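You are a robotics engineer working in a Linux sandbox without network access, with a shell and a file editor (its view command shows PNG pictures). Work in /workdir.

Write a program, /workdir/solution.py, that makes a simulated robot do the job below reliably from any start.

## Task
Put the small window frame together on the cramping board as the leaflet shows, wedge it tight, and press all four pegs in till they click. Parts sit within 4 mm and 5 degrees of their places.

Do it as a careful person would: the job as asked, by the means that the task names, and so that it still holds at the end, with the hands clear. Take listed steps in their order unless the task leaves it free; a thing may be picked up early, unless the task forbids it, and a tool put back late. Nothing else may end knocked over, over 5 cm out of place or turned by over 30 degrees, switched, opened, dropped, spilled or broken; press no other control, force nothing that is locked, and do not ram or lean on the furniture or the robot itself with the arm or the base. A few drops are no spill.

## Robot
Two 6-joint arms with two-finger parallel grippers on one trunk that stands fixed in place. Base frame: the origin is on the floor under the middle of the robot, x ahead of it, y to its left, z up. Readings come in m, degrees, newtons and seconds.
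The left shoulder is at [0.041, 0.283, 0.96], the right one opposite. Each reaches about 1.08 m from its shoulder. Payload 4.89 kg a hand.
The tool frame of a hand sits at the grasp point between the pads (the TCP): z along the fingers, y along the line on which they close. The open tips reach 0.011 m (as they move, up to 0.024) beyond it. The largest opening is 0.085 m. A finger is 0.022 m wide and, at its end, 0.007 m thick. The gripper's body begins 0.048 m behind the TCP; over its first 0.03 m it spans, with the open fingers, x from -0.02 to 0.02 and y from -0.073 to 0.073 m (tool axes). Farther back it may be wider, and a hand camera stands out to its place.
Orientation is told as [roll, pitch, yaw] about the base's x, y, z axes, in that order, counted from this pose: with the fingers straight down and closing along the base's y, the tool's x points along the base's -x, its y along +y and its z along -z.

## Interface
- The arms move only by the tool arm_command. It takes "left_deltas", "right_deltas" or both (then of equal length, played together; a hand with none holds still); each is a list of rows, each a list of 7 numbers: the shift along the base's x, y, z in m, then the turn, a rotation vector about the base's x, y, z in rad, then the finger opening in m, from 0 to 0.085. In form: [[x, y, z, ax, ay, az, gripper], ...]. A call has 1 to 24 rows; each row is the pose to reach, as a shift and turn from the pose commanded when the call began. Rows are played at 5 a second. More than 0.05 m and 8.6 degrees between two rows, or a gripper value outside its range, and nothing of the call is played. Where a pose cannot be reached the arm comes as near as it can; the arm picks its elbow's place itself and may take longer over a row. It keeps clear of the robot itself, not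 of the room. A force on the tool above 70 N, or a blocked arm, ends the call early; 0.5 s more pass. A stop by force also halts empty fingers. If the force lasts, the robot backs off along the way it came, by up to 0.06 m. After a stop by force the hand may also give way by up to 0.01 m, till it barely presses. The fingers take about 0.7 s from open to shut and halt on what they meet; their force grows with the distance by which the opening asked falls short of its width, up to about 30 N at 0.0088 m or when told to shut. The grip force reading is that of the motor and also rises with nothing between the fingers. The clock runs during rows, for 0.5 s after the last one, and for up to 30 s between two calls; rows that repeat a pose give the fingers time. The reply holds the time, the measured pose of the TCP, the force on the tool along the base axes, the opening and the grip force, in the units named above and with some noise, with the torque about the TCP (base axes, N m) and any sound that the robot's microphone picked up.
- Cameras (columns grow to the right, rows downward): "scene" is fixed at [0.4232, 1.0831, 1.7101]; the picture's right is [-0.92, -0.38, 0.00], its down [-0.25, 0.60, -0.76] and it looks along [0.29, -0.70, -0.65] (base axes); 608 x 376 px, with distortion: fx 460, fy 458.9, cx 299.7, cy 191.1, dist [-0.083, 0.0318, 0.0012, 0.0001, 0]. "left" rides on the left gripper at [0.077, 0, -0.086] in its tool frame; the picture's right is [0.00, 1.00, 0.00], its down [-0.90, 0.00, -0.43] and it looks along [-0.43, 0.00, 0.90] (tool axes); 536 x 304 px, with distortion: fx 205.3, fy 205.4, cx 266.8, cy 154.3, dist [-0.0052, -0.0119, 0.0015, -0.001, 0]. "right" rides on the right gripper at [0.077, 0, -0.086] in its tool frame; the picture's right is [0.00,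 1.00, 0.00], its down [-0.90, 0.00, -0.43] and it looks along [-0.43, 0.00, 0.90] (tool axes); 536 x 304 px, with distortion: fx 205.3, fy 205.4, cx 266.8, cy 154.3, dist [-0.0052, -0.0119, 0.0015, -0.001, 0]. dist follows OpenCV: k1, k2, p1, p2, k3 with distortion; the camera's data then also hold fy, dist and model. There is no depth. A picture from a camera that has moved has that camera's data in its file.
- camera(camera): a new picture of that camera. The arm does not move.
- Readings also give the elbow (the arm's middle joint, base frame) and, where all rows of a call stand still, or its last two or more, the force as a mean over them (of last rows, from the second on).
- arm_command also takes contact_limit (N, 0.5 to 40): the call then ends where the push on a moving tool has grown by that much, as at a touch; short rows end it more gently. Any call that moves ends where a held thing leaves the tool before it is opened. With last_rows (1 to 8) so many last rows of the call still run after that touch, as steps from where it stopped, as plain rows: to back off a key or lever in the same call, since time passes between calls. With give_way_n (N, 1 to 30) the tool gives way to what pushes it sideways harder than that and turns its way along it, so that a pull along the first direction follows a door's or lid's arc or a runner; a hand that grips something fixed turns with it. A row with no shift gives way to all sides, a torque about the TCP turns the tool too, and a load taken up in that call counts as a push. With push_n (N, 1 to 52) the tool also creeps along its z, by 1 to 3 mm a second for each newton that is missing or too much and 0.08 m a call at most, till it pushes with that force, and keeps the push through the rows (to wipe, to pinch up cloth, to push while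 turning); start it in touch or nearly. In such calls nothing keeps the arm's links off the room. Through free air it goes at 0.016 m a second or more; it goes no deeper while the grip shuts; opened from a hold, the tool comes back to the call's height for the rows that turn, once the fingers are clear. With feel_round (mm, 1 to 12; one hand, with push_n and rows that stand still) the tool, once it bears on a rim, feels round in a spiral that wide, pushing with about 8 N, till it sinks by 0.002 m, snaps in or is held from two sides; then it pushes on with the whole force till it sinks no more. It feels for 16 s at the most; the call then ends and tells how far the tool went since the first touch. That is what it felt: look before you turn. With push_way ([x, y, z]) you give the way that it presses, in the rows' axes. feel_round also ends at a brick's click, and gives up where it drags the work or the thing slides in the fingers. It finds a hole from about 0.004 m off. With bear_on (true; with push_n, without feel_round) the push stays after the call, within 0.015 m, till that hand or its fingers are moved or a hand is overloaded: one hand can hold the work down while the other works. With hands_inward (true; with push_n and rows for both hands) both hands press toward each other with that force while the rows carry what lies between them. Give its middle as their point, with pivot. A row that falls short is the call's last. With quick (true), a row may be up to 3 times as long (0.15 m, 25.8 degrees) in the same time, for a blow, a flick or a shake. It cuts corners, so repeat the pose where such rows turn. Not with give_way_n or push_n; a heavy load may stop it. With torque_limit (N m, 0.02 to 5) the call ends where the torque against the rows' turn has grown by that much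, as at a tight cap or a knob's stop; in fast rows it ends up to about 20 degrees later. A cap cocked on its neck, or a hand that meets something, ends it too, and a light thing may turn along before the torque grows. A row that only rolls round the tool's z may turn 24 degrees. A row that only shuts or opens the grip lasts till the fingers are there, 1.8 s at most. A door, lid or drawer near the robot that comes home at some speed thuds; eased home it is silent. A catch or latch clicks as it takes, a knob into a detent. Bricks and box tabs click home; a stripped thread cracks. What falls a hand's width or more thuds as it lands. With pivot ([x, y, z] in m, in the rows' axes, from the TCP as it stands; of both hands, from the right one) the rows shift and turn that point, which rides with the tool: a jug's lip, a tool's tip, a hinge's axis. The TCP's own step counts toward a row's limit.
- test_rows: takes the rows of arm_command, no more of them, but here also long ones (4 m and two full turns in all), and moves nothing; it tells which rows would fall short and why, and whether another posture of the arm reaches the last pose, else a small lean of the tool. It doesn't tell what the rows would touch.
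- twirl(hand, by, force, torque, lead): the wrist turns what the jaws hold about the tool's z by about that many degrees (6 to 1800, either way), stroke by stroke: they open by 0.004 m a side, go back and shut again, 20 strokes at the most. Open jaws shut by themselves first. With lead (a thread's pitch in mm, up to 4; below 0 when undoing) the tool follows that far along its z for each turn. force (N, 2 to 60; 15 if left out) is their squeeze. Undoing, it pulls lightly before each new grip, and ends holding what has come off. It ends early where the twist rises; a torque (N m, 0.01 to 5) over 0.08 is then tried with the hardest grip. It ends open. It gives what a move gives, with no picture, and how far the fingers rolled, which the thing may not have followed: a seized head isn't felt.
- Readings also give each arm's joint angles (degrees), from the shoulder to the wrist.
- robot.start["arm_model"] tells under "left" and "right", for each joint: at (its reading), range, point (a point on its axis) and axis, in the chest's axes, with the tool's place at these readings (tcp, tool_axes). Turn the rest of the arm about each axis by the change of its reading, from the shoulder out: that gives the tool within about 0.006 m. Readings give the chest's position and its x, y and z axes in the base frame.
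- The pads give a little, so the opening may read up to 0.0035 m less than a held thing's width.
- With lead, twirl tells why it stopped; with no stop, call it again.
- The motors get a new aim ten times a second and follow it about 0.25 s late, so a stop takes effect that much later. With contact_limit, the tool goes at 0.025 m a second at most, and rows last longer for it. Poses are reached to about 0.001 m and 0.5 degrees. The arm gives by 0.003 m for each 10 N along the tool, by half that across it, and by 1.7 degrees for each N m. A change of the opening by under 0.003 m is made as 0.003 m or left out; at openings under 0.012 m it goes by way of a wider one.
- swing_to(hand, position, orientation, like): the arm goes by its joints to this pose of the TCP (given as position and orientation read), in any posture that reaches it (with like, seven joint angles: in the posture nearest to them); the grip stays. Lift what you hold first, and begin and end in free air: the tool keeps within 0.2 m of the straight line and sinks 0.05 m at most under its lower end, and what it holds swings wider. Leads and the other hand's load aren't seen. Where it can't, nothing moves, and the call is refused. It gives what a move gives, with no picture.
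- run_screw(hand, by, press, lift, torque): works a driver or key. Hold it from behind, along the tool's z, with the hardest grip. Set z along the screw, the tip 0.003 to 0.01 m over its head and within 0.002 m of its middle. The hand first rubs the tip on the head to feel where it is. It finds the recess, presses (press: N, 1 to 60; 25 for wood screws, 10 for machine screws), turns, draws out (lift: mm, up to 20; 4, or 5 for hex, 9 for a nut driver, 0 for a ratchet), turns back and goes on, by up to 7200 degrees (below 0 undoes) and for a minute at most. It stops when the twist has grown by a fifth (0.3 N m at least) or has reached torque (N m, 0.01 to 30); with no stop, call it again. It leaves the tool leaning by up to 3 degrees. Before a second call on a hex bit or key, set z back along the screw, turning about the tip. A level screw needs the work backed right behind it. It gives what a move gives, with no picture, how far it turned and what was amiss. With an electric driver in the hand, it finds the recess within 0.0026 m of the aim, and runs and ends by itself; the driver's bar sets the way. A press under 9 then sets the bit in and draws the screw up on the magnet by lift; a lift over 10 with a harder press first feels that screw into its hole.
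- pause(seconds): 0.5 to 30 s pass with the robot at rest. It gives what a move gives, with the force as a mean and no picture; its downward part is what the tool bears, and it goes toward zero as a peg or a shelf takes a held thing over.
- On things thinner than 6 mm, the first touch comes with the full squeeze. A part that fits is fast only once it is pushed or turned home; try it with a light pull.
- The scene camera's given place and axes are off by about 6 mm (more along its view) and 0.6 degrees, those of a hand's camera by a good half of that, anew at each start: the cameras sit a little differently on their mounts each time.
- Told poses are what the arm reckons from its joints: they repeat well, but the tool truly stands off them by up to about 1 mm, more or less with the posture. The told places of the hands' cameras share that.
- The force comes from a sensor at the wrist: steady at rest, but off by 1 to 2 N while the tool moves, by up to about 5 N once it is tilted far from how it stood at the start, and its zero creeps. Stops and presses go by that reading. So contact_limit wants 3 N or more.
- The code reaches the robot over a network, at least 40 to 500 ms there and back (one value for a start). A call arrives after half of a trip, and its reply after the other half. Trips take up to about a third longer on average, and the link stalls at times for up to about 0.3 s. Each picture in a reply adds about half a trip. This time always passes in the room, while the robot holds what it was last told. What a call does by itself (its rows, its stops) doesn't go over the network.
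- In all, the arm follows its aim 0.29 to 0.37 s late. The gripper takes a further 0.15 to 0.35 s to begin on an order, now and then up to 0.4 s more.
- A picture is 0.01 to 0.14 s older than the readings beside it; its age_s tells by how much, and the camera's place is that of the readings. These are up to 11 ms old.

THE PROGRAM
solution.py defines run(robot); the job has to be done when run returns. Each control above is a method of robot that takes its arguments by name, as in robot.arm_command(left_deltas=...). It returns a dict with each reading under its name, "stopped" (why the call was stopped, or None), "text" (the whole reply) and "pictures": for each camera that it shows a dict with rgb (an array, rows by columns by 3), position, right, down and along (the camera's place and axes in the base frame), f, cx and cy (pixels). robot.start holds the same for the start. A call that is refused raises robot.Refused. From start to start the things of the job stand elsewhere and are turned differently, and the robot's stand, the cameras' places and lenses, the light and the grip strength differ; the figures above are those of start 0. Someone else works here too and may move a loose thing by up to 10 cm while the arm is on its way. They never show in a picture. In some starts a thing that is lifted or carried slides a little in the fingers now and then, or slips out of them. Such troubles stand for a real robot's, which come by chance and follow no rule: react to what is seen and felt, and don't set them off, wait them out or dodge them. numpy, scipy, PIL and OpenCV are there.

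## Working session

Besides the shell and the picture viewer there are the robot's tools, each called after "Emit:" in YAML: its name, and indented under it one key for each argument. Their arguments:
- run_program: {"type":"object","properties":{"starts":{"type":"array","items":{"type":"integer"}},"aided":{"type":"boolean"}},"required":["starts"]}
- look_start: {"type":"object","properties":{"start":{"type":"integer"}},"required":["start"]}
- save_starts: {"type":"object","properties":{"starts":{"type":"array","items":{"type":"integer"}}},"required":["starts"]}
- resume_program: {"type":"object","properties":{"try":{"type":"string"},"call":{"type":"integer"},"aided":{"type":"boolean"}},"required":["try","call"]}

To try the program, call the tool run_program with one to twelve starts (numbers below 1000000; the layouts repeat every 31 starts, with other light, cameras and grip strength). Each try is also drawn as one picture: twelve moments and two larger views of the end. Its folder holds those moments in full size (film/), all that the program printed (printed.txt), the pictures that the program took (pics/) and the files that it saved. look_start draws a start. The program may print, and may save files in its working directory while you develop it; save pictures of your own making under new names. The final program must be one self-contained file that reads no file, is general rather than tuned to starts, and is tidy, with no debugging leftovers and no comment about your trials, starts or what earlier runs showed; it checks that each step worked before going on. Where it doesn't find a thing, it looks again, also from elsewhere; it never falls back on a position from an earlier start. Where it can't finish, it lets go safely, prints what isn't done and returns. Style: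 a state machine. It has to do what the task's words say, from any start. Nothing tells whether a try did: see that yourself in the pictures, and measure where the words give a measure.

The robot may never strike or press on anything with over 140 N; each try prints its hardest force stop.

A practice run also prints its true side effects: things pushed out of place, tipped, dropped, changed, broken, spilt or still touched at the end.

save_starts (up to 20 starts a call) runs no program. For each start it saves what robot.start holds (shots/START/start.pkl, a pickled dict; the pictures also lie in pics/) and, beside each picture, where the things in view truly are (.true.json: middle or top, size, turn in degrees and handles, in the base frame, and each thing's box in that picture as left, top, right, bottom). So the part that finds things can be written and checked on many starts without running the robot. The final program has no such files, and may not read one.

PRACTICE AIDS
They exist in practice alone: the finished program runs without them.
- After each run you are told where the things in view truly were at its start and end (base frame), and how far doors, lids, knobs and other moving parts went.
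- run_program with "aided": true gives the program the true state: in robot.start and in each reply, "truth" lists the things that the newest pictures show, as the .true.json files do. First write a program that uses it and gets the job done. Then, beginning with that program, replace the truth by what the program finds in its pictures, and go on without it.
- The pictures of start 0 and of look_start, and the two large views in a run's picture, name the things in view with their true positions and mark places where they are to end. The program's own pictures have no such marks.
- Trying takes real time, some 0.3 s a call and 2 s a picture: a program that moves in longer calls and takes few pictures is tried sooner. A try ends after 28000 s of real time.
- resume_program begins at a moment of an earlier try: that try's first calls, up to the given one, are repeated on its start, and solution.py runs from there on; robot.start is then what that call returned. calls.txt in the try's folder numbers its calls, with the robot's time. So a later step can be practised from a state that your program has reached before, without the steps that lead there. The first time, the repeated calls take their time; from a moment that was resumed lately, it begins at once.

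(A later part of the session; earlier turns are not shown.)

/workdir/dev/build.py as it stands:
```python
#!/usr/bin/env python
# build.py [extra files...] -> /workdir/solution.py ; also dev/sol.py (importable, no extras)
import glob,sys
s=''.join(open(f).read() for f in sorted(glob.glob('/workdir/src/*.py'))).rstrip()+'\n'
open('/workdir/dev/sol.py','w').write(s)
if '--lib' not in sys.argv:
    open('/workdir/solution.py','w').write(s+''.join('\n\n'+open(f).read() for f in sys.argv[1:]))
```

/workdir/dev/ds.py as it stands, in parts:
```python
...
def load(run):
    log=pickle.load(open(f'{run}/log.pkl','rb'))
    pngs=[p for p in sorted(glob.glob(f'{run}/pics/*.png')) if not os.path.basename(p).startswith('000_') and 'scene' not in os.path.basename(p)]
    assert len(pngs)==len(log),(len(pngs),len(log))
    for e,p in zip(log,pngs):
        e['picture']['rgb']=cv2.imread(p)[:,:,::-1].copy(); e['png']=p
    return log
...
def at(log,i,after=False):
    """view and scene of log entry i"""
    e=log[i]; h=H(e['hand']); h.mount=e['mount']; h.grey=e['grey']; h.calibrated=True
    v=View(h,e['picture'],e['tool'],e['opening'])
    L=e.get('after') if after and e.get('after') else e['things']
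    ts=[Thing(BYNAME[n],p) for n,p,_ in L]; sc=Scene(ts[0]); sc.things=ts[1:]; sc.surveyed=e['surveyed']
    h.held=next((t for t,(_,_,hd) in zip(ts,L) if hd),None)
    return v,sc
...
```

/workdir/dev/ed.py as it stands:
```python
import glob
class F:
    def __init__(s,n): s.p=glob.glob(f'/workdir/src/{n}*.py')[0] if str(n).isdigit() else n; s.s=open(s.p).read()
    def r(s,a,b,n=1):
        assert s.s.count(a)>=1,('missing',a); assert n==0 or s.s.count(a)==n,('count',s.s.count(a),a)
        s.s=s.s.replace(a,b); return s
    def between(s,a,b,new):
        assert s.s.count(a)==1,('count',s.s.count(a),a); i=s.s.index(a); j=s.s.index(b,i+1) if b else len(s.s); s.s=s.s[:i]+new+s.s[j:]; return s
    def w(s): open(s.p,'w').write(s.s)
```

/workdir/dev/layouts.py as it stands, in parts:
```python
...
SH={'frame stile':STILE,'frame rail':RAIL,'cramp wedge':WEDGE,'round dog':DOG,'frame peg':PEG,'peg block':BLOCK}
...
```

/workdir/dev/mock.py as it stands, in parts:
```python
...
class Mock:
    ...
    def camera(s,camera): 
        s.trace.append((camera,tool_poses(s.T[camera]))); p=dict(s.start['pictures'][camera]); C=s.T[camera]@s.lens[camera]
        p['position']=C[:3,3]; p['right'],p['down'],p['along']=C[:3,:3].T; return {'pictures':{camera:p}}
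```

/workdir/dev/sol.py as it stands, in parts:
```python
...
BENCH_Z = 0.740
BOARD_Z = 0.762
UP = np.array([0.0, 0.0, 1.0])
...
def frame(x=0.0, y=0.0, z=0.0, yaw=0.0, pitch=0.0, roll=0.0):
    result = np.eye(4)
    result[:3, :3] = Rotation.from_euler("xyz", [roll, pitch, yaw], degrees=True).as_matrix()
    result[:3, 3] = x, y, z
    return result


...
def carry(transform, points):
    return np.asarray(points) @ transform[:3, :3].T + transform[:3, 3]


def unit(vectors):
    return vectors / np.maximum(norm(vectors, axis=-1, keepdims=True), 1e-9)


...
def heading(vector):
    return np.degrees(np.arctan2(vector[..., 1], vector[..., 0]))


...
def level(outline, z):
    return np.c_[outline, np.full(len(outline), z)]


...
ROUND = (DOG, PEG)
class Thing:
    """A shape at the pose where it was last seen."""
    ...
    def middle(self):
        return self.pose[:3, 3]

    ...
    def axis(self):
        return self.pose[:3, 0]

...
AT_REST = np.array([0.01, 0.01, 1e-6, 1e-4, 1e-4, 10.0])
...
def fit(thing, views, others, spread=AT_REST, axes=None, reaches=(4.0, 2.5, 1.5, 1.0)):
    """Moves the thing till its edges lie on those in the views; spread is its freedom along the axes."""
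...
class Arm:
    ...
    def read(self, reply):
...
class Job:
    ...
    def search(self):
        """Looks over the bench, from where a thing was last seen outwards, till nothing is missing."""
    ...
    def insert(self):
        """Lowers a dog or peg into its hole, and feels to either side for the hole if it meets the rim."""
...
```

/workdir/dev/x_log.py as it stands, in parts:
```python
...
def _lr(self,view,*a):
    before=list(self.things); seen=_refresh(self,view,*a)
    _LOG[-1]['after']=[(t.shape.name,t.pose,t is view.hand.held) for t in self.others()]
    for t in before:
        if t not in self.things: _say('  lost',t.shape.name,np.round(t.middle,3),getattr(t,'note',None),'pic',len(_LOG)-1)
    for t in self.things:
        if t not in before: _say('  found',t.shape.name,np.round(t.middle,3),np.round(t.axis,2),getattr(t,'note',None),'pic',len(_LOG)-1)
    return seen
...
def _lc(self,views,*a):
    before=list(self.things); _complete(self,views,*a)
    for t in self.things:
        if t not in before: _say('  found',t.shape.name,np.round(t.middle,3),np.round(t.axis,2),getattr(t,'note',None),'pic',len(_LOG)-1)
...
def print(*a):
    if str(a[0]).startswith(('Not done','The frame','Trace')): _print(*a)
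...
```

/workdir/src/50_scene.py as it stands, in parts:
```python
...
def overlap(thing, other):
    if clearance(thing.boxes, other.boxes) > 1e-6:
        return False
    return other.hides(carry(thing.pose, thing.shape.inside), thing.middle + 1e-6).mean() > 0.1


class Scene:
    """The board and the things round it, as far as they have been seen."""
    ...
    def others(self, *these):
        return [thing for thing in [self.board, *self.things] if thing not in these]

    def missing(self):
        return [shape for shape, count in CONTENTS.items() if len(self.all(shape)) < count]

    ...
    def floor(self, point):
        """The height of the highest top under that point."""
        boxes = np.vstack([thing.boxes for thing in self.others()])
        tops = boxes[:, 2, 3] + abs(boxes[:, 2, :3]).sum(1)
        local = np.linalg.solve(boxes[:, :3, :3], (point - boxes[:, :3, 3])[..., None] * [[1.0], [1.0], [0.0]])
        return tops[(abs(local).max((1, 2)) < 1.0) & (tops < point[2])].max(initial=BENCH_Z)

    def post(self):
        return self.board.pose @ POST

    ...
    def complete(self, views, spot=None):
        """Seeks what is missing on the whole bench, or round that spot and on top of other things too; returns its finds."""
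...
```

Emit:
run_program:
  starts: [0,1,4,8,10,11,12,14,15,16]
  aided: true

```text
start 0: the program ran to its end; ended at 323 s after 164 calls; force stops 0; side effects: none; picture: runs/017_start0/film.png
truly, at the start (base frame, m): frame stile middle [0.801, 0.255, 0.755], turned 166.0 degrees; frame rail middle [0.723, -0.202, 0.755], turned -178.0 degrees; cramp wedge middle [0.73, 0.524, 0.752], turned -32.0 degrees; frame stile middle [0.797, 0.356, 0.755], turned -179.0 degrees; frame rail middle [0.728, -0.336, 0.755], turned 47.0 degrees; cramp wedge middle [0.875, 0.472, 0.752], turned 18.0 degrees; round dog middle [1.006, -0.205, 0.77], turned 105.0 degrees; round dog middle [0.94, -0.216, 0.77], turned -174.0 degrees; frame peg middle [0.881, -0.275, 0.773], turned -13.0 degrees; frame peg middle [0.871, -0.318, 0.773], turned -13.0 degrees; frame peg middle [0.861, -0.361, 0.773], turned -13.0 degrees; frame peg middle [0.851, -0.404, 0.773], turned -13.0 degrees
truly, at the end (base frame, m): frame stile middle [0.767, 0.229, 0.773], turned -124.0 degrees; frame rail middle [0.833, -0.075, 0.777], turned 180.0 degrees; cramp wedge middle [0.73, 0.524, 0.752], turned -32.0 degrees; frame stile middle [0.908, 0.02, 0.777], turned 90.0 degrees; frame rail middle [0.833, 0.115, 0.777], turned 0.0 degrees; cramp wedge middle [0.875, 0.472, 0.752], turned 18.0 degrees; round dog middle [1.006, -0.205, 0.77], turned 105.0 degrees; power switch middle [0.394, -0.67, 0.875], turned to 90.0 degrees (shut 0.0, open 90.0); leaflet middle [1.145, 0.011, 0.873], turned -92.0 degrees; planer plug middle [0.433, -0.61, 0.62], turned -90.0 degrees
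truly, parts that move: power switch turns from 0 (shut) to 90 (open) degrees: 90 at the start, 90 to 90 on the way, 90 at the end
Traceback (most recent call last):
  File "solution.py", line 1770, in run
    try: j.run()
         ~~~~~^^
  File "solution.py", line 1257, in run
    state = state()
  File "solution.py", line 1760, in g
    try: return f(self)
                ~^^^^^^
  File "solution.py", line 1438, in search
    for thing in scene.complete(views, spot):
                 ~~~~~~~~~~~~~~^^^^^^^^^^^^^
TypeError: 'NoneType' object is not iterable

start 1: the program ran to its end; ended at 881 s after 411 calls; force stops 0; side effects: none; picture: runs/017_start1/film.png
truly, at the start (base frame, m): frame stile middle [0.768, 0.305, 0.755], turned 17.0 degrees; frame rail middle [0.747, -0.151, 0.755], turned 6.0 degrees; cramp wedge middle [0.712, 0.601, 0.752], turned 114.0 degrees; frame stile middle [0.808, 0.4, 0.755], turned 180.0 degrees; frame rail middle [0.675, -0.318, 0.755], turned 105.0 degrees; cramp wedge middle [0.768, 0.49, 0.752], turned -12.0 degrees; round dog middle [0.831, -0.297, 0.77], turned 61.0 degrees; round dog middle [0.807, -0.246, 0.77], turned 122.0 degrees; frame peg middle [0.889, -0.174, 0.773], turned 0.0 degrees; frame peg middle [0.889, -0.218, 0.773], turned 0.0 degrees; frame peg middle [0.889, -0.262, 0.773], turned 0.0 degrees; frame peg middle [0.889, -0.306, 0.773], turned 0.0 degrees; peg block middle [0.913, -0.24, 0.752], turned -90.0 degrees; baluster middle [0.738, 0.78, 0.829], turned -90.0 degrees
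truly, at the end (base frame, m): frame stile middle [0.758, 0.072, 0.777], turned -90.0 degrees; frame rail middle [0.833, -0.024, 0.777], turned 0.0 degrees; cramp wedge middle [0.728, -0.012, 0.774], turned -95.0 degrees; frame stile middle [0.908, 0.07, 0.777], turned 90.0 degrees; frame rail middle [0.833, 0.166, 0.777], turned 179.0 degrees; cramp wedge middle [0.728, 0.157, 0.774], turned -95.0 degrees; round dog middle [0.705, 0.155, 0.772], turned 100.0 degrees; round dog middle [0.705, -0.015, 0.772], turned 147.0 degrees; frame peg middle [0.903, 0.165, 0.791], turned 34.0 degrees; frame peg middle [0.903, -0.025, 0.791], turned 11.0 degrees; frame peg middle [0.763, 0.167, 0.791], turned 30.0 degrees; power switch middle [0.394, -0.62, 0.875], turned to 90.0 degrees (shut 0.0, open 90.0); planer plug middle [0.433, -0.56, 0.62], turned -90.0 degrees
truly, parts that move: power switch turns from 0 (shut) to 90 (open) degrees: 90 at the start, 90 to 90 on the way, 90 at the end
The frame is together, wedged and pegged.

start 4: the program ran to its end; ended at 197 s after 98 calls; force stops 0; side effects: none; picture: runs/017_start4/film.png
truly, at the start (base frame, m): frame stile middle [0.77, 0.301, 0.755], turned 19.0 degrees; frame rail middle [0.717, -0.231, 0.755], turned -13.0 degrees; cramp wedge middle [0.794, 0.443, 0.752], turned -2.0 degrees; frame stile middle [0.787, 0.58, 0.755], turned -4.0 degrees; frame rail middle [0.769, -0.404, 0.755], turned -104.0 degrees; cramp wedge middle [1.091, 0.359, 0.752], turned 125.0 degrees; round dog middle [0.978, -0.093, 0.77], turned -96.0 degrees; round dog middle [1.056, -0.347, 0.77], turned -132.0 degrees; frame peg middle [0.879, -0.212, 0.773], turned -3.0 degrees; frame peg middle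 [0.877, -0.256, 0.773], turned -3.0 degrees; frame peg middle [0.875, -0.3, 0.773], turned -3.0 degrees; frame peg middle [0.873, -0.344, 0.773], turned -3.0 degrees; power switch middle [0.394, -0.67, 0.875], turned to 90.0 degrees (shut 0.0, open 90.0); baluster middle [0.738, 0.73, 0.829], turned -90.0 degrees
truly, at the end (base frame, m): frame stile middle [0.907, 0.02, 0.777], turned 90.0 degrees; frame rail middle [0.719, -0.231, 0.755], turned -20.0 degrees; cramp wedge middle [0.794, 0.443, 0.752], turned -2.0 degrees; frame stile middle [0.787, 0.58, 0.755], turned -4.0 degrees; frame rail middle [0.769, -0.404, 0.755], turned -104.0 degrees; cramp wedge middle [1.091, 0.359, 0.752], turned 125.0 degrees; round dog middle [0.978, -0.093, 0.77], turned -96.0 degrees; round dog middle [1.056, -0.347, 0.77], turned -132.0 degrees; frame peg middle [0.879, -0.212, 0.773], turned -3.0 degrees; frame peg middle [0.877, -0.256, 0.773], turned -3.0 degrees; frame peg middle [0.875, -0.3, 0.773], turned -3.0 degrees; peg block middle [0.9, -0.279, 0.752], turned -93.0 degrees; leaflet middle [1.148, 0.013, 0.873], turned -100.0 degrees
truly, parts that move: power switch turns from 0 (shut) to 90 (open) degrees: 90 at the start, 90 to 90 on the way, 90 at the end
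Traceback (most recent call last):
  File "solution.py", line 1770, in run
    try: j.run()
         ~~~~~^^
  File "solution.py", line 1257, in run
    state = state()
  File "solution.py", line 1760, in g
    try: return f(self)
                ~^^^^^^
  File "solution.py", line 1438, in search
    for thing in scene.complete(views, spot):
                 ~~~~~~~~~~~~~~^^^^^^^^^^^^^
TypeError: 'NoneType' object is not iterable

start 8: the program ran to its end; ended at 387 s after 198 calls; force stops 0; side effects: none; picture: runs/017_start8/film.png
truly, at the start (base frame, m): frame stile middle [0.784, 0.259, 0.755], turned -170.0 degrees; frame rail middle [0.701, -0.212, 0.755], turned 14.0 degrees; cramp wedge middle [0.694, 0.472, 0.752], turned -27.0 degrees; frame stile middle [0.876, 0.367, 0.755], turned 178.0 degrees; frame rail middle [0.697, -0.37, 0.755], turned 72.0 degrees; cramp wedge middle [0.846, 0.498, 0.752], turned 130.0 degrees; round dog middle [1.006, -0.298, 0.77], turned -84.0 degrees; round dog middle [1.051, -0.411, 0.77], turned -38.0 degrees; frame peg middle [0.842, -0.223, 0.773], turned 14.0 degrees; frame peg middle [0.853, -0.266, 0.773], turned 14.0 degrees; frame peg middle [0.864, -0.308, 0.773], turned 14.0 degrees; frame peg middle [0.875, -0.351, 0.773], turned 14.0 degrees
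truly, at the end (base frame, m): frame stile middle [0.758, 0.02, 0.777], turned -90.0 degrees; frame rail middle [0.833, 0.115, 0.777], turned 0.0 degrees; cramp wedge middle [0.694, 0.472, 0.752], turned -27.0 degrees; frame stile middle [0.908, 0.02, 0.777], turned 90.0 degrees; frame rail middle [0.833, -0.075, 0.777], turned 0.0 degrees; cramp wedge middle [0.846, 0.498, 0.752], turned 130.0 degrees; round dog middle [0.981, -0.233, 0.752], turned -159.0 degrees; round dog middle [1.051, -0.411, 0.77], turned -38.0 degrees; frame peg middle [0.842, -0.223, 0.773], turned 14.0 degrees; frame peg middle [0.853, -0.266, 0.773], turned 14.0 degrees; frame peg middle [0.864, -0.308, 0.773], turned 14.0 degrees; peg block middle [0.882, -0.281, 0.752], turned -76.0 degrees; leaflet middle [1.11, 0.099, 0.873], turned -90.0 degrees
truly, parts that move: power switch turns from 0 (shut) to 90 (open) degrees: 90 at the start, 90 to 90 on the way, 90 at the end
Traceback (most recent call last):
  File "solution.py", line 1770, in run
    try: j.run()
         ~~~~~^^
  File "solution.py", line 1257, in run
    state = state()
  File "solution.py", line 1760, in g
    try: return f(self)
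                ~^^^^^^
  File "solution.py", line 1438, in search
    for thing in scene.complete(views, spot):
                 ~~~~~~~~~~~~~~^^^^^^^^^^^^^
TypeError: 'NoneType' object is not iterable

start 10: the program ran to its end; ended at 207 s after 98 calls; force stops 0; side effects: none; picture: runs/017_start10/film.png
truly, at the start (base frame, m): frame stile middle [0.763, 0.218, 0.755], turned -17.0 degrees; frame rail middle [0.733, -0.285, 0.755], turned -4.0 degrees; cramp wedge middle [0.702, 0.433, 0.752], turned 30.0 degrees; frame stile middle [0.914, 0.338, 0.755], turned -3.0 degrees; frame rail middle [0.758, -0.42, 0.755], turned -150.0 degrees; cramp wedge middle [0.966, 0.456, 0.752], turned -37.0 degrees; round dog middle [0.826, -0.223, 0.77], turned -64.0 degrees; round dog middle [1.095, -0.352, 0.77], turned 12.0 degrees; frame peg middle [0.893, -0.311, 0.773], turned 6.0 degrees; frame peg middle [0.898, -0.355, 0.773], turned 6.0 degrees; frame peg middle [0.903, -0.399, 0.773], turned 6.0 degrees; frame peg middle [0.907, -0.442, 0.773], turned 6.0 degrees; peg block middle [0.924, -0.374, 0.752], turned -84.0 degrees
truly, at the end (base frame, m): frame stile middle [0.763, 0.218, 0.755], turned -17.0 degrees; frame rail middle [0.755, -0.117, 0.777], turned -3.0 degrees; cramp wedge middle [0.702, 0.433, 0.752], turned 30.0 degrees; frame stile middle [0.907, -0.03, 0.777], turned 90.0 degrees; frame rail middle [0.758, -0.42, 0.755], turned -150.0 degrees; cramp wedge middle [0.966, 0.456, 0.752], turned -37.0 degrees; round dog middle [0.826, -0.223, 0.77], turned -64.0 degrees; round dog middle [1.095, -0.352, 0.77], turned 12.0 degrees; frame peg middle [0.893, -0.311, 0.773], turned 6.0 degrees; frame peg middle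 [0.898, -0.355, 0.773], turned 6.0 degrees; leaflet middle [1.124, -0.034, 0.873], turned -79.0 degrees; peg block middle [0.924, -0.374, 0.752], turned -84.0 degrees; baluster middle [0.738, 0.68, 0.829], turned -90.0 degrees
Traceback (most recent call last):
  File "solution.py", line 1770, in run
    try: j.run()
         ~~~~~^^
  File "solution.py", line 1257, in run
    state = state()
  File "solution.py", line 1760, in g
    try: return f(self)
                ~^^^^^^
  File "solution.py", line 1438, in search
    for thing in scene.complete(views, spot):
                 ~~~~~~~~~~~~~~^^^^^^^^^^^^^
TypeError: 'NoneType' object is not iterable

start 11: the program ran to its end; ended at 244 s after 98 calls; force stops 0; side effects: none; picture: runs/017_start11/film.png
truly, at the start (base frame, m): frame stile middle [0.783, 0.302, 0.755], turned -167.0 degrees; frame rail middle [0.726, -0.173, 0.755], turned -16.0 degrees; cramp wedge middle [0.753, 0.606, 0.752], turned -143.0 degrees; frame stile middle [0.885, 0.453, 0.755], turned 3.0 degrees; frame rail middle [0.715, -0.286, 0.755], turned -12.0 degrees; cramp wedge middle [0.882, 0.558, 0.752], turned -43.0 degrees; round dog middle [0.972, -0.057, 0.77], turned 83.0 degrees; round dog middle [0.95, -0.36, 0.77], turned 70.0 degrees; frame peg middle [0.917, -0.144, 0.773], turned -5.0 degrees; frame peg middle [0.913, -0.188, 0.773], turned -5.0 degrees; frame peg middle [0.91, -0.231, 0.773], turned -5.0 degrees; frame peg middle [0.906, -0.275, 0.773], turned -5.0 degrees; baluster middle [0.738, 0.78, 0.829], turned -90.0 degrees; drilled block middle [0.738, 0.78, 0.752], turned -90.0 degrees
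truly, at the end (base frame, m): frame stile middle [0.908, 0.07, 0.777], turned 90.0 degrees; frame rail middle [0.726, -0.173, 0.755], turned -16.0 degrees; cramp wedge middle [0.753, 0.606, 0.752], turned -143.0 degrees; frame stile middle [0.885, 0.453, 0.755], turned 3.0 degrees; frame rail middle [0.765, 0.089, 0.777], turned -4.0 degrees; cramp wedge middle [0.882, 0.558, 0.752], turned -43.0 degrees; round dog middle [0.972, -0.057, 0.77], turned 83.0 degrees; round dog middle [0.95, -0.36, 0.77], turned 70.0 degrees; frame peg middle [0.917, -0.144, 0.773], turned -5.0 degrees; frame peg middle [0.913, -0.188, 0.773], turned -5.0 degrees; frame peg middle [0.91, -0.231, 0.773], turned -5.0 degrees; frame peg middle [0.906, -0.275, 0.773], turned -5.0 degrees; leaflet middle [1.136, 0.054, 0.873], turned -80.0 degrees; peg block middle [0.936, -0.211, 0.752], turned -95.0 degrees
Traceback (most recent call last):
  File "solution.py", line 1770, in run
    try: j.run()
         ~~~~~^^
  File "solution.py", line 1257, in run
    state = state()
  File "solution.py", line 1760, in g
    try: return f(self)
                ~^^^^^^
  File "solution.py", line 1438, in search
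    for thing in scene.complete(views, spot):
                 ~~~~~~~~~~~~~~^^^^^^^^^^^^^
TypeError: 'NoneType' object is not iterable

start 12: the program ran to its end; ended at 138 s after 57 calls; force stops 0; side effects: none; picture: runs/017_start12/film.png
truly, at the start (base frame, m): frame stile middle [0.847, 0.148, 0.755], turned 169.0 degrees; frame rail middle [0.75, -0.347, 0.755], turned -2.0 degrees; cramp wedge middle [0.658, 0.333, 0.752], turned -104.0 degrees; frame stile middle [0.781, 0.238, 0.755], turned -178.0 degrees; frame rail middle [0.776, -0.499, 0.755], turned 56.0 degrees; cramp wedge middle [0.768, 0.36, 0.752], turned -115.0 degrees; round dog middle [0.977, -0.297, 0.77], turned 82.0 degrees; round dog middle [1.002, -0.449, 0.77], turned -163.0 degrees; frame peg middle [0.884, -0.301, 0.773], turned 1.0 degrees; frame peg middle [0.885, -0.345, 0.773], turned 1.0 degrees; frame peg middle [0.886, -0.389, 0.773], turned 1.0 degrees; frame peg middle [0.887, -0.433, 0.773], turned 1.0 degrees
truly, at the end (base frame, m): frame stile middle [0.807, -0.042, 0.777], turned 114.0 degrees; frame rail middle [0.75, -0.347, 0.755], turned -2.0 degrees; cramp wedge middle [0.658, 0.333, 0.752], turned -104.0 degrees; frame stile middle [0.781, 0.238, 0.755], turned -178.0 degrees; frame rail middle [0.776, -0.499, 0.755], turned 56.0 degrees; cramp wedge middle [0.768, 0.36, 0.752], turned -115.0 degrees; round dog middle [1.002, -0.449, 0.77], turned -163.0 degrees; leaflet middle [1.106, -0.156, 0.873], turned -89.0 degrees; peg block middle [0.91, -0.367, 0.752], turned -89.0 degrees
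truly, parts that move: power switch turns from 0 (shut) to 90 (open) degrees: 90 at the start, 90 to 90 on the way, 90 at the end
Traceback (most recent call last):
  File "solution.py", line 1770, in run
    try: j.run()
         ~~~~~^^
  File "solution.py", line 1257, in run
    state = state()
  File "solution.py", line 1760, in g
    try: return f(self)
                ~^^^^^^
  File "solution.py", line 1438, in search
    for thing in scene.complete(views, spot):
                 ~~~~~~~~~~~~~~^^^^^^^^^^^^^
TypeError: 'NoneType' object is not iterable

start 14: the program ran to its end; ended at 129 s after 57 calls; force stops 0; side effects: none; picture: runs/017_start14/film.png
truly, at the start (base frame, m): frame stile middle [0.883, 0.308, 0.755], turned -170.0 degrees; frame rail middle [0.748, -0.153, 0.755], turned -1.0 degrees; cramp wedge middle [0.728, 0.565, 0.752], turned 156.0 degrees; frame stile middle [0.874, 0.404, 0.755], turned -178.0 degrees; frame rail middle [0.777, -0.32, 0.755], turned -123.0 degrees; cramp wedge middle [0.89, 0.491, 0.752], turned 147.0 degrees; round dog middle [0.663, -0.347, 0.77], turned -29.0 degrees; round dog middle [1.092, -0.227, 0.77], turned 104.0 degrees; frame peg middle [0.886, -0.184, 0.773], turned -2.0 degrees; frame peg middle [0.885, -0.228, 0.773], turned -2.0 degrees; frame peg middle [0.883, -0.272, 0.773], turned -2.0 degrees; frame peg middle [0.881, -0.316, 0.773], turned -2.0 degrees; peg block middle [0.908, -0.251, 0.752], turned -92.0 degrees
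truly, at the end (base frame, m): frame stile middle [0.883, 0.308, 0.755], turned -170.0 degrees; frame rail middle [0.748, -0.153, 0.755], turned -1.0 degrees; cramp wedge middle [0.728, 0.565, 0.752], turned 156.0 degrees; frame stile middle [0.832, 0.259, 0.794], turned 133.0 degrees; frame rail middle [0.777, -0.32, 0.755], turned -123.0 degrees; cramp wedge middle [0.89, 0.491, 0.752], turned 147.0 degrees; round dog middle [0.663, -0.347, 0.77], turned -29.0 degrees; round dog middle [1.092, -0.227, 0.77], turned 104.0 degrees; power switch middle [0.394, -0.62, 0.875], turned to 90.0 degrees (shut 0.0, open 90.0); leaflet middle [1.155, 0.05, 0.873], turned -88.0 degrees; planer plug middle [0.433, -0.56, 0.62], turned -90.0 degrees
truly, parts that move: power switch turns from 0 (shut) to 90 (open) degrees: 90 at the start, 90 to 90 on the way, 90 at the end
Traceback (most recent call last):
  File "solution.py", line 1770, in run
    try: j.run()
         ~~~~~^^
  File "solution.py", line 1257, in run
    state = state()
  File "solution.py", line 1760, in g
    try: return f(self)
                ~^^^^^^
  File "solution.py", line 1438, in search
    for thing in scene.complete(views, spot):
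                 ~~~~~~~~~~~~~~^^^^^^^^^^^^^
TypeError: 'NoneType' object is not iterable

start 15: the program ran to its end; ended at 287 s after 131 calls; force stops 0; side effects: none; picture: runs/017_start15/film.png
truly, at the start (base frame, m): frame stile middle [0.914, 0.254, 0.755], turned -177.0 degrees; frame rail middle [0.74, -0.199, 0.755], turned 7.0 degrees; cramp wedge middle [0.68, 0.229, 0.752], turned 163.0 degrees; frame stile middle [0.773, 0.469, 0.755], turned -68.0 degrees; frame rail middle [0.814, -0.344, 0.755], turned 91.0 degrees; cramp wedge middle [0.932, 0.374, 0.752], turned 120.0 degrees; round dog middle [0.917, -0.448, 0.77], turned -98.0 degrees; round dog middle [1.038, -0.317, 0.77], turned 63.0 degrees; frame peg middle [0.889, -0.224, 0.773], turned 0.0 degrees; frame peg middle [0.889, -0.268, 0.773], turned 0.0 degrees; frame peg middle [0.889, -0.312, 0.773], turned 0.0 degrees; frame peg middle [0.889, -0.356, 0.773], turned 0.0 degrees; peg block middle [0.913, -0.29, 0.752], turned -90.0 degrees
truly, at the end (base frame, m): frame stile middle [0.908, 0.02, 0.777], turned 90.0 degrees; frame rail middle [0.735, -0.201, 0.755], turned 19.0 degrees; cramp wedge middle [0.68, 0.229, 0.752], turned 163.0 degrees; frame stile middle [0.773, 0.469, 0.755], turned -68.0 degrees; frame rail middle [0.833, 0.115, 0.777], turned 180.0 degrees; cramp wedge middle [0.932, 0.374, 0.752], turned 120.0 degrees; round dog middle [0.917, -0.448, 0.77], turned -98.0 degrees; round dog middle [1.038, -0.317, 0.77], turned 63.0 degrees; frame peg middle [0.889, -0.224, 0.773], turned 0.0 degrees; frame peg middle [0.889, -0.268, 0.773], turned 0.0 degrees; frame peg middle [0.889, -0.312, 0.773], turned 0.0 degrees; frame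 peg middle [0.889, -0.356, 0.773], turned 0.0 degrees; peg block middle [0.913, -0.29, 0.752], turned -90.0 degrees; leaflet middle [1.084, -0.03, 0.873], turned -89.0 degrees
Traceback (most recent call last):
  File "solution.py", line 1770, in run
    try: j.run()
         ~~~~~^^
  File "solution.py", line 1257, in run
    state = state()
  File "solution.py", line 1760, in g
    try: return f(self)
                ~^^^^^^
  File "solution.py", line 1438, in search
    for thing in scene.complete(views, spot):
                 ~~~~~~~~~~~~~~^^^^^^^^^^^^^
TypeError: 'NoneType' object is not iterable

start 16: the program ran to its end; ended at 387 s after 199 calls; force stops 0; side effects: none; picture: runs/017_start16/film.png
truly, at the start (base frame, m): frame stile middle [0.846, 0.211, 0.755], turned 171.0 degrees; frame rail middle [0.712, -0.233, 0.755], turned 0.0 degrees; cramp wedge middle [0.827, 0.471, 0.752], turned -57.0 degrees; frame stile middle [0.82, 0.316, 0.755], turned 176.0 degrees; frame rail middle [0.804, -0.494, 0.755], turned -11.0 degrees; cramp wedge middle [1.019, 0.398, 0.752], turned 27.0 degrees; round dog middle [0.986, -0.367, 0.77], turned -164.0 degrees; round dog middle [0.98, -0.288, 0.752], turned -81.0 degrees; frame peg middle [0.846, -0.267, 0.773], turned 10.0 degrees; frame peg middle [0.853, -0.31, 0.773], turned 10.0 degrees; frame peg middle [0.861, -0.353, 0.773], turned 10.0 degrees; frame peg middle [0.868, -0.397, 0.773], turned 10.0 degrees; peg block middle [0.881, -0.328, 0.752], turned -80.0 degrees
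truly, at the end (base frame, m): frame stile middle [0.908, -0.03, 0.777], turned 90.0 degrees; frame rail middle [0.833, -0.125, 0.777], turned 0.0 degrees; cramp wedge middle [0.827, 0.471, 0.752], turned -57.0 degrees; frame stile middle [0.758, -0.03, 0.777], turned -90.0 degrees; frame rail middle [0.833, 0.065, 0.777], turned 0.0 degrees; cramp wedge middle [1.019, 0.398, 0.752], turned 27.0 degrees; round dog middle [0.75, 0.044, 0.804], turned -179.0 degrees; round dog middle [0.98, -0.288, 0.752], turned -81.0 degrees; frame peg middle [0.846, -0.267, 0.773], turned 10.0 degrees; leaflet middle [1.136, 0.078, 0.873], turned -94.0 degrees; peg block middle [0.881, -0.328, 0.752], turned -80.0 degrees
Traceback (most recent call last):
  File "solution.py", line 1770, in run
    try: j.run()
         ~~~~~^^
  File "solution.py", line 1257, in run
    state = state()
  File "solution.py", line 1760, in g
    try: return f(self)
                ~^^^^^^
  File "solution.py", line 1438, in search
    for thing in scene.complete(views, spot):
                 ~~~~~~~~~~~~~~^^^^^^^^^^^^^
TypeError: 'NoneType' object is not iterable
```

```bash
cd /workdir && sed -i 's/    before=list(self.things); _complete(self,views,\*a)/    before=list(self.things); res=_complete(self,views,*a)/' dev/x_log.py && python - <<'EOF'
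p='/workdir/dev/x_log.py'; s=open(p).read()
s=s.replace("""len(_LOG)-1)
Scene.complete=_lc""","""len(_LOG)-1)
    return res
Scene.complete=_lc""")
open(p,'w').write(s)
EOF
for r in runs/017_*; do echo == $r; grep -A4 "DROP" $r/trace.txt | grep -E "DROP|found" | cut -c1-200; done; grep -E "TROUBLE|steady" runs/017_start1/trace.txt | cut -c1-150
```

```text
== runs/017_start0
[156 309s]   DROP stile [-0.039, 0.146, 0.064] bottom 0.811 -> [([-0.036, 0.21, 0.011], -124.0, 8)]
== runs/017_start1
== runs/017_start10
[90 194s]   DROP rail [-0.046, -0.067, 0.037] bottom 0.783 -> [([-0.049, -0.088, 0.015], -3.0, 0)]
[98 207s]   found rail [0.756, -0.117, 0.777] [-1.0, 0.05, 0.0] 0.93 pic 29
== runs/017_start11
[90 227s]   DROP rail [-0.035, 0.024, 0.035] bottom 0.782 -> [([-0.038, 0.018, 0.015], -4.0, 0)]
[98 243s]   found rail [0.765, 0.09, 0.777] [-1.0, 0.07, 0.0] 0.94 pic 29
== runs/017_start12
[49 124s]   DROP stile [0.007, 0.019, 0.037] bottom 0.783 -> [([0.006, 0.038, 0.015], 114.0, 0)]
[57 138s]   found stile [0.806, -0.042, 0.777] [-0.41, 0.91, 0.0] 0.95 pic 21
== runs/017_start14
[49 116s]   DROP stile [0.038, 0.164, 0.057] bottom 0.804 -> [([0.029, 0.189, 0.032], 133.0, 7)]
== runs/017_start15
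[123 271s]   DROP rail [-0.052, -0.185, 0.037] bottom 0.784 -> [([-0.068, -0.221, -0.007], 19.0, 0)]
[131 286s]   found rail [0.734, -0.201, 0.755] [0.94, 0.33, -0.0] 0.96 pic 36
== runs/017_start16
[191 373s]   DROP dog [-0.072, 0.046, 0.08] bottom 0.812 -> [([-0.053, 0.074, 0.042], -179.0, 90)]
[199 386s]   found dog [0.75, 0.044, 0.804] [-0.01, 1.0, -0.0] 0.9 pic 50
== runs/017_start4
[90 184s]   DROP rail [-0.078, -0.209, 0.035] bottom 0.782 -> [([-0.083, -0.252, -0.007], -20.0, 0)]
[98 197s]   found rail [0.718, -0.23, 0.755] [-0.94, 0.33, 0.0] 0.98 pic 29
== runs/017_start8
[190 375s]   DROP dog [0.169, -0.272, 0.031] bottom 0.763 -> [([0.177, -0.253, -0.01], -159.0, 90)]
[198 387s]   found dog [0.983, -0.233, 0.752] [-0.34, 0.94, -0.0] 0.98 pic 50
[49 119s]    steady 1.08 1.08 [0.0, 0.0, 0.0] [0.0, 0.0, 0.0]
[90 210s]    steady 0.87 0.87 [0.0, 0.0, 0.0] [0.0, -0.0, -0.0]
[123 276s]    steady 1.07 1.07 [0.0, 0.0, 0.0] [0.0, 0.0, -0.0]
[155 338s]    steady 1.08 1.08 [0.0, 0.0, 0.0] [0.0, 0.0, -0.0]
[225 497s]    steady 0.98 0.98 [0.0, 0.0, 0.0] [-0.0, 0.0, -0.0]
[258 569s]    steady 1.06 1.06 [0.0, 0.0, 0.0] [0.0, -0.0, -0.0]
```

```bash
cd /workdir && grep -c . runs/017_start1/trace.txt; grep -vE "grip|down |drive |wedge left" runs/017_start1/trace.txt | tail -42 | cut -c1-130; python - <<'EOF'
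import cv2,numpy as np
s=int(cv2.imread('/workdir/runs/017_start1/pics/000_left.png').astype(int).sum()); print(np.random.default_rng(s).random(14).round(2))
EOF
```

```text
120
[203 446s] insert right dog pic 52
[208 460s]    insert 0.0 1.8 [-1.2, 0.8, -1.0]
[213 467s] bring left wedge pic 54
[216 476s]    plan left transfer 0.2 [0.78, 0.488, 0.769, -12.162, 0.0, 0.0] [0.701, 0.077, 0.791, -110.05, 0.0, 0.0]
[225 497s]    steady 0.98 0.98 [0.0, 0.0, 0.0] [-0.0, 0.0, -0.0]
[234 514s]    push left [0.678, 0.026, 0.792, 330.602, 0.0, 0.0] [0.718, 0.096, 0.792, 330.602, 0.0, 0.0]
[246 536s] bring right wedge pic 62
[248 542s]    plan left transfer 0.3 [0.708, 0.612, 0.769, 113.571, 0.0, 0.0] [0.704, -0.094, 0.791, -108.003, 0.0, 0.0]
[258 569s]    steady 1.06 1.06 [0.0, 0.0, 0.0] [0.0, -0.0, -0.0]
[265 581s] drive_wedge right wedge [-20.5, -66.4, -0.0] 13.4 pic 66
[267 586s]    push left [0.682, -0.145, 0.793, 334.334, 5.0, 0.0] [0.717, -0.072, 0.793, 334.334, 5.0, 0.0]
[281 610s] bring far left peg pic 71
[283 619s]    plan left transfer 2.4 [0.882, -0.166, 0.804, -45.0, 35.0, 0.0] [0.894, 0.168, 0.824, -9.885, 34.704, 0.413]
[288 630s] insert far left peg pic 73
[294 646s]    insert 0.0 1.9 [0.3, -4.7, 0.8]
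[299 653s] press_in far left peg [-0.0, 0.1, 2.0] 0.1 pic 75
[308 671s]   ! ['heard: snap'] 
[308 671s]    press 1 [-15.0, 5.0, 0.0] [-2.3, -0.1, 18.3] 0.4
[312 675s] bring far right peg pic 77
[315 689s]    plan right transfer 0.6 [0.886, -0.218, 0.806, 15.0, 10.0, 0.0] [0.9, -0.025, 0.826, 25.153, 10.488, 0.133]
[320 699s] insert far right peg pic 79
[326 714s]    insert 0.0 2.4 [-0.8, 0.4, 0.3]
[331 721s] press_in far right peg [-0.3, 0.2, 2.1] 0.2 pic 81
[340 739s]   ! ['heard: snap'] 
[340 739s]    press 1 [15.0, 15.0, 0.0] [-4.6, -0.6, 17.7] 0.5
[344 744s] bring near left peg pic 83
[346 751s]    plan right transfer 0.5 [0.886, -0.305, 0.806, 0.0, 10.0, 0.0] [0.76, 0.165, 0.826, 30.033, 10.233, 0.539]
[351 761s] insert near left peg pic 85
[357 780s]    insert 0.0 2.1 [-0.3, 1.1, 1.6]
[362 787s] press_in near left peg [-0.4, 0.8, 1.8] 0.1 pic 87
[371 804s]   ! ['heard: snap'] 
[371 804s]    press 1 [45.0, 10.0, 0.0] [-2.7, -1.0, 18.1] 0.5
[375 809s] bring near right peg pic 89
[377 815s]    plan right transfer 0.0 [0.889, -0.261, 0.802, 0.0, 0.0, 0.0] [0.762, -0.024, 0.822, 20.03, 0.293, 0.581]
[382 825s] insert near right peg pic 91
[387 840s]    insert 0.0 1.1 [-1.1, 1.6, 0.7]
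[392 847s] press_in near right peg [-0.4, 2.0, 0.5] 0.1 pic 93
[401 863s]   ! ['heard: snap'] 
[401 863s]    press 1 [15.0, 0.0, 0.0] [-3.1, 0.6, 19.1] 0.4
[405 868s] inspect near right peg [-0.4, 2.0, -0.4] 0.1 pic 95
[409 874s] finish near right peg [0.2, 1.8, -3.7] 0.2 pic 97
[411 880s] end [('far stile', [-0.1, 0.2, -0.0]), ('left rail', [1.1, 0.9, -0.0]), ('right rail', [-1.0, 1.2, -0.0]), ('near stile
[0.97 0.84 0.65 0.79 0.67 0.93 0.83 0.95 0.58 0.68 0.71 0.87 0.82 0.31]
```

```bash
cd /workdir && python - <<'EOF'
import sys; sys.path.insert(0,'dev')
from ed import F
F(10).r('from scipy.spatial.transform import Rotation','from scipy.optimize import linprog\nfrom scipy.spatial.transform import Rotation').w()
F(40).r('''IN_A_HOLE =''','''PROPPED = np.array([0.01, 0.01, 0.005, 5.0, 5.0, 10.0])
IN_A_HOLE =''').w()
F(50).between('    def floor(self, point):','    def post(self):','''    def floor(self, points, *except_these):
        """The height of the highest top under each point."""
        boxes = np.vstack([thing.boxes for thing in self.others(*except_these)])
        tops = boxes[:, 2, 3] + abs(boxes[:, 2, :3]).sum(1)
        points = points[..., None, :]
        local = (inv(boxes[:, :3, :3])[..., :2] @ (points - boxes[:, :3, 3])[..., :2, None])[..., 0]
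        return np.where((abs(local).max(-1) < 1.0) & (tops < points[..., 2]), tops, BENCH_Z).max(-1)

    def settle(self, thing):
        """Lets the thing down on to what lies under it; tells whether it then lies level."""
        sway = 0.0 if thing.upright else 0.3
        for _ in range(3):
            axes = frame(*thing.middle, heading(thing.axis))
            points = carry(inv(axes) @ thing.pose, thing.shape.points)
            points[:, :2] *= 1.0 - 0.006 / np.ptp(points[:, :2], axis=0) * [1.0, 1.0]
            points[:, 1] *= thing.shape not in ROUND
            gaps = thing.middle[2] + points[:, 2] - self.floor(carry(axes, points * [1, 1, 0]) + 0.05 * UP, thing)
            rise, pitch, roll = linprog([1.0, 0.0, 0.0], np.c_[-np.ones(len(points)), points[:, 0], -points[:, 1]], gaps,
                                        bounds=[(None, None), (-sway, sway), np.array([-sway, sway]) * (thing.shape not in ROUND)]).x
            thing.pose = axes @ frame(z=rise, pitch=np.degrees(pitch), roll=np.degrees(roll)) @ inv(axes) @ thing.pose
            if abs(pitch) + abs(roll) < 0.002:
                break
        return thing.upright or abs(thing.axis[2]) < 0.01 and (thing.shape in ROUND or abs(thing.pose[2, :3]).max() > 0.9999)

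    def lay(self, thing, views):
        """Fits a loose thing to the views, resting on what lies under it."""
        for reaches in ((6.0, 4.0, 2.5), (2.5, 1.5, 1.0)):
            fit(thing, views, self.others(thing), AT_REST if self.settle(thing) else PROPPED, reaches=reaches)

''').r('''                    thing = Thing(shape, pose @ frame(yaw=turn))
                    fit(thing, views, self.others())
''','''                    thing = Thing(shape, frame(*pose[:3, 3], turn) @ frame(*-pose[:3, 3]) @ pose)
                    self.lay(thing, views)
''').r('''            top = self.floor(np.array([x, y, floor + 0.01]))
            thing = Thing(shape, frame(x, y, top, yaws[scores[:, row, column].argmax()]) @ rest)
            if top > floor - 0.01 and not any(overlap(thing, other) for other in self.others()):
                yield thing.pose
''','''            pose = frame(x, y, floor, yaws[scores[:, row, column].argmax()]) @ rest
            thing = Thing(shape, pose)
            self.settle(thing)
            if abs(thing.middle[2] - pose[2, 3]) < 0.017:
                yield pose
''').w()
EOF
python dev/build.py --lib
cat > dev/t_drop.py <<'EOF'
# t_drop.py run...: replays the search after each injected/real drop on the first three views
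from ds import *
import re
np.set_printoptions(suppress=True,linewidth=200)
def cases(run):
    log=load(run); lines=open(run+'/trace.txt').read().splitlines()
    for i,l in enumerate(lines):
        if 'slipped' in l:
            m=[re.search(r'search .* pic (\d+)',x) for x in lines[i:i+4]]; m=[x for x in m if x]
            if m and int(m[0].group(1))+3<=len(log): yield log,int(m[0].group(1)),lines[i-1]
def scene_for(log,k,n=3):
    vs=[at(log,k+j)[0] for j in range(n)]; sc=at(log,k+n-1,True)[1]
    spot=np.mean([v.eye+.21*v.camera[:3,:3]@unit(np.array([0,-.19,1])) for v in vs],0)
    tr={str(t['centre']):t for j in range(n) for t in log[k+j]['truth']}
    return vs,sc,np.r_[spot[:2],BOARD_Z],[t for t in tr.values() if t['name'] in SH and not any(norm(o.middle-t['centre'])<.006 for o in sc.things)]
if __name__=='__main__':
  for run in sys.argv[1:]:
    for log,k,line in cases(run):
        vs,sc,spot,lost=scene_for(log,k); miss=[m.name for m in sc.missing()]; t=time.time(); new=sc.complete(vs,spot)
        print(run[-11:],k,miss,f'{time.time()-t:.0f}s','true',[(t['name'],t['centre'],t['yaw'],t['tilt']) for t in lost],'FOUND',[(t.shape.name,np.round(t.middle,3).tolist(),round(heading(t.axis)),round(np.degrees(np.arccos(abs(t.pose[2,2 if t.shape not in ROUND else 0])))),t.note) for t in new],flush=True)
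EOF
export OMP_NUM_THREADS=1; (python dev/t_drop.py runs/017_start{0,10,11,12,8} > /tmp/a.txt 2>&1 & python dev/t_drop.py runs/017_start{14,15,16,4} > /tmp/b.txt 2>&1; wait; cat /tmp/a.txt /tmp/b.txt)
```

```text
/017_start0 41 ['stile'] 7s true [('frame stile', [0.767, 0.229, 0.773], -124.0, 8)] FOUND [('stile', [0.767, 0.228, 0.773], -124, 8, 1.0)]
/workdir/dev/t_drop.py:20: RuntimeWarning: invalid value encountered in arccos
  print(run[-11:],k,miss,f'{time.time()-t:.0f}s','true',[(t['name'],t['centre'],t['yaw'],t['tilt']) for t in lost],'FOUND',[(t.shape.name,np.round(t.middle,3).tolist(),round(heading(t.axis)),round(np.degrees(np.arccos(abs(t.pose[2,2 if t.shape not in ROUND else 0])))),t.note) for t in new],flush=True)
Traceback (most recent call last):
  File "/workdir/dev/t_drop.py", line 20, in <module>
    print(run[-11:],k,miss,f'{time.time()-t:.0f}s','true',[(t['name'],t['centre'],t['yaw'],t['tilt']) for t in lost],'FOUND',[(t.shape.name,np.round(t.middle,3).tolist(),round(heading(t.axis)),round(np.degrees(np.arccos(abs(t.pose[2,2 if t.shape not in ROUND else 0])))),t.note) for t in new],flush=True)
                                                                                                                                                                                                 ~~~~~^^^^^^^^^^^^^^^^^^^^^^^^^^^^^^^^^^^^^^^^^^^^^^^^^^^^^^^^^^^^^^^^^^^^^^^^
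ValueError: cannot convert float NaN to integer
017_start14 19 ['stile'] 7s true [('frame stile', [0.832, 0.259, 0.794], 133.0, 7)] FOUND [('stile', [0.833, 0.26, 0.794], 133, 13, 0.87)]
017_start15 34 ['rail'] 4s true [('frame rail', [0.735, -0.201, 0.755], 19.0, 0)] FOUND [('rail', [0.734, -0.201, 0.755], 19, 0, 0.96)]
017_start16 48 ['dog'] 7s true [('round dog', [0.75, 0.044, 0.804], -179.0, 90)] FOUND [('dog', [0.75, 0.044, 0.804], 90, 90, 0.89)]
/017_start4 27 ['rail'] 4s true [('frame rail', [0.719, -0.231, 0.755], -20.0, 0)] FOUND [('rail', [0.718, -0.23, 0.755], 161, 0, 0.98)]
```

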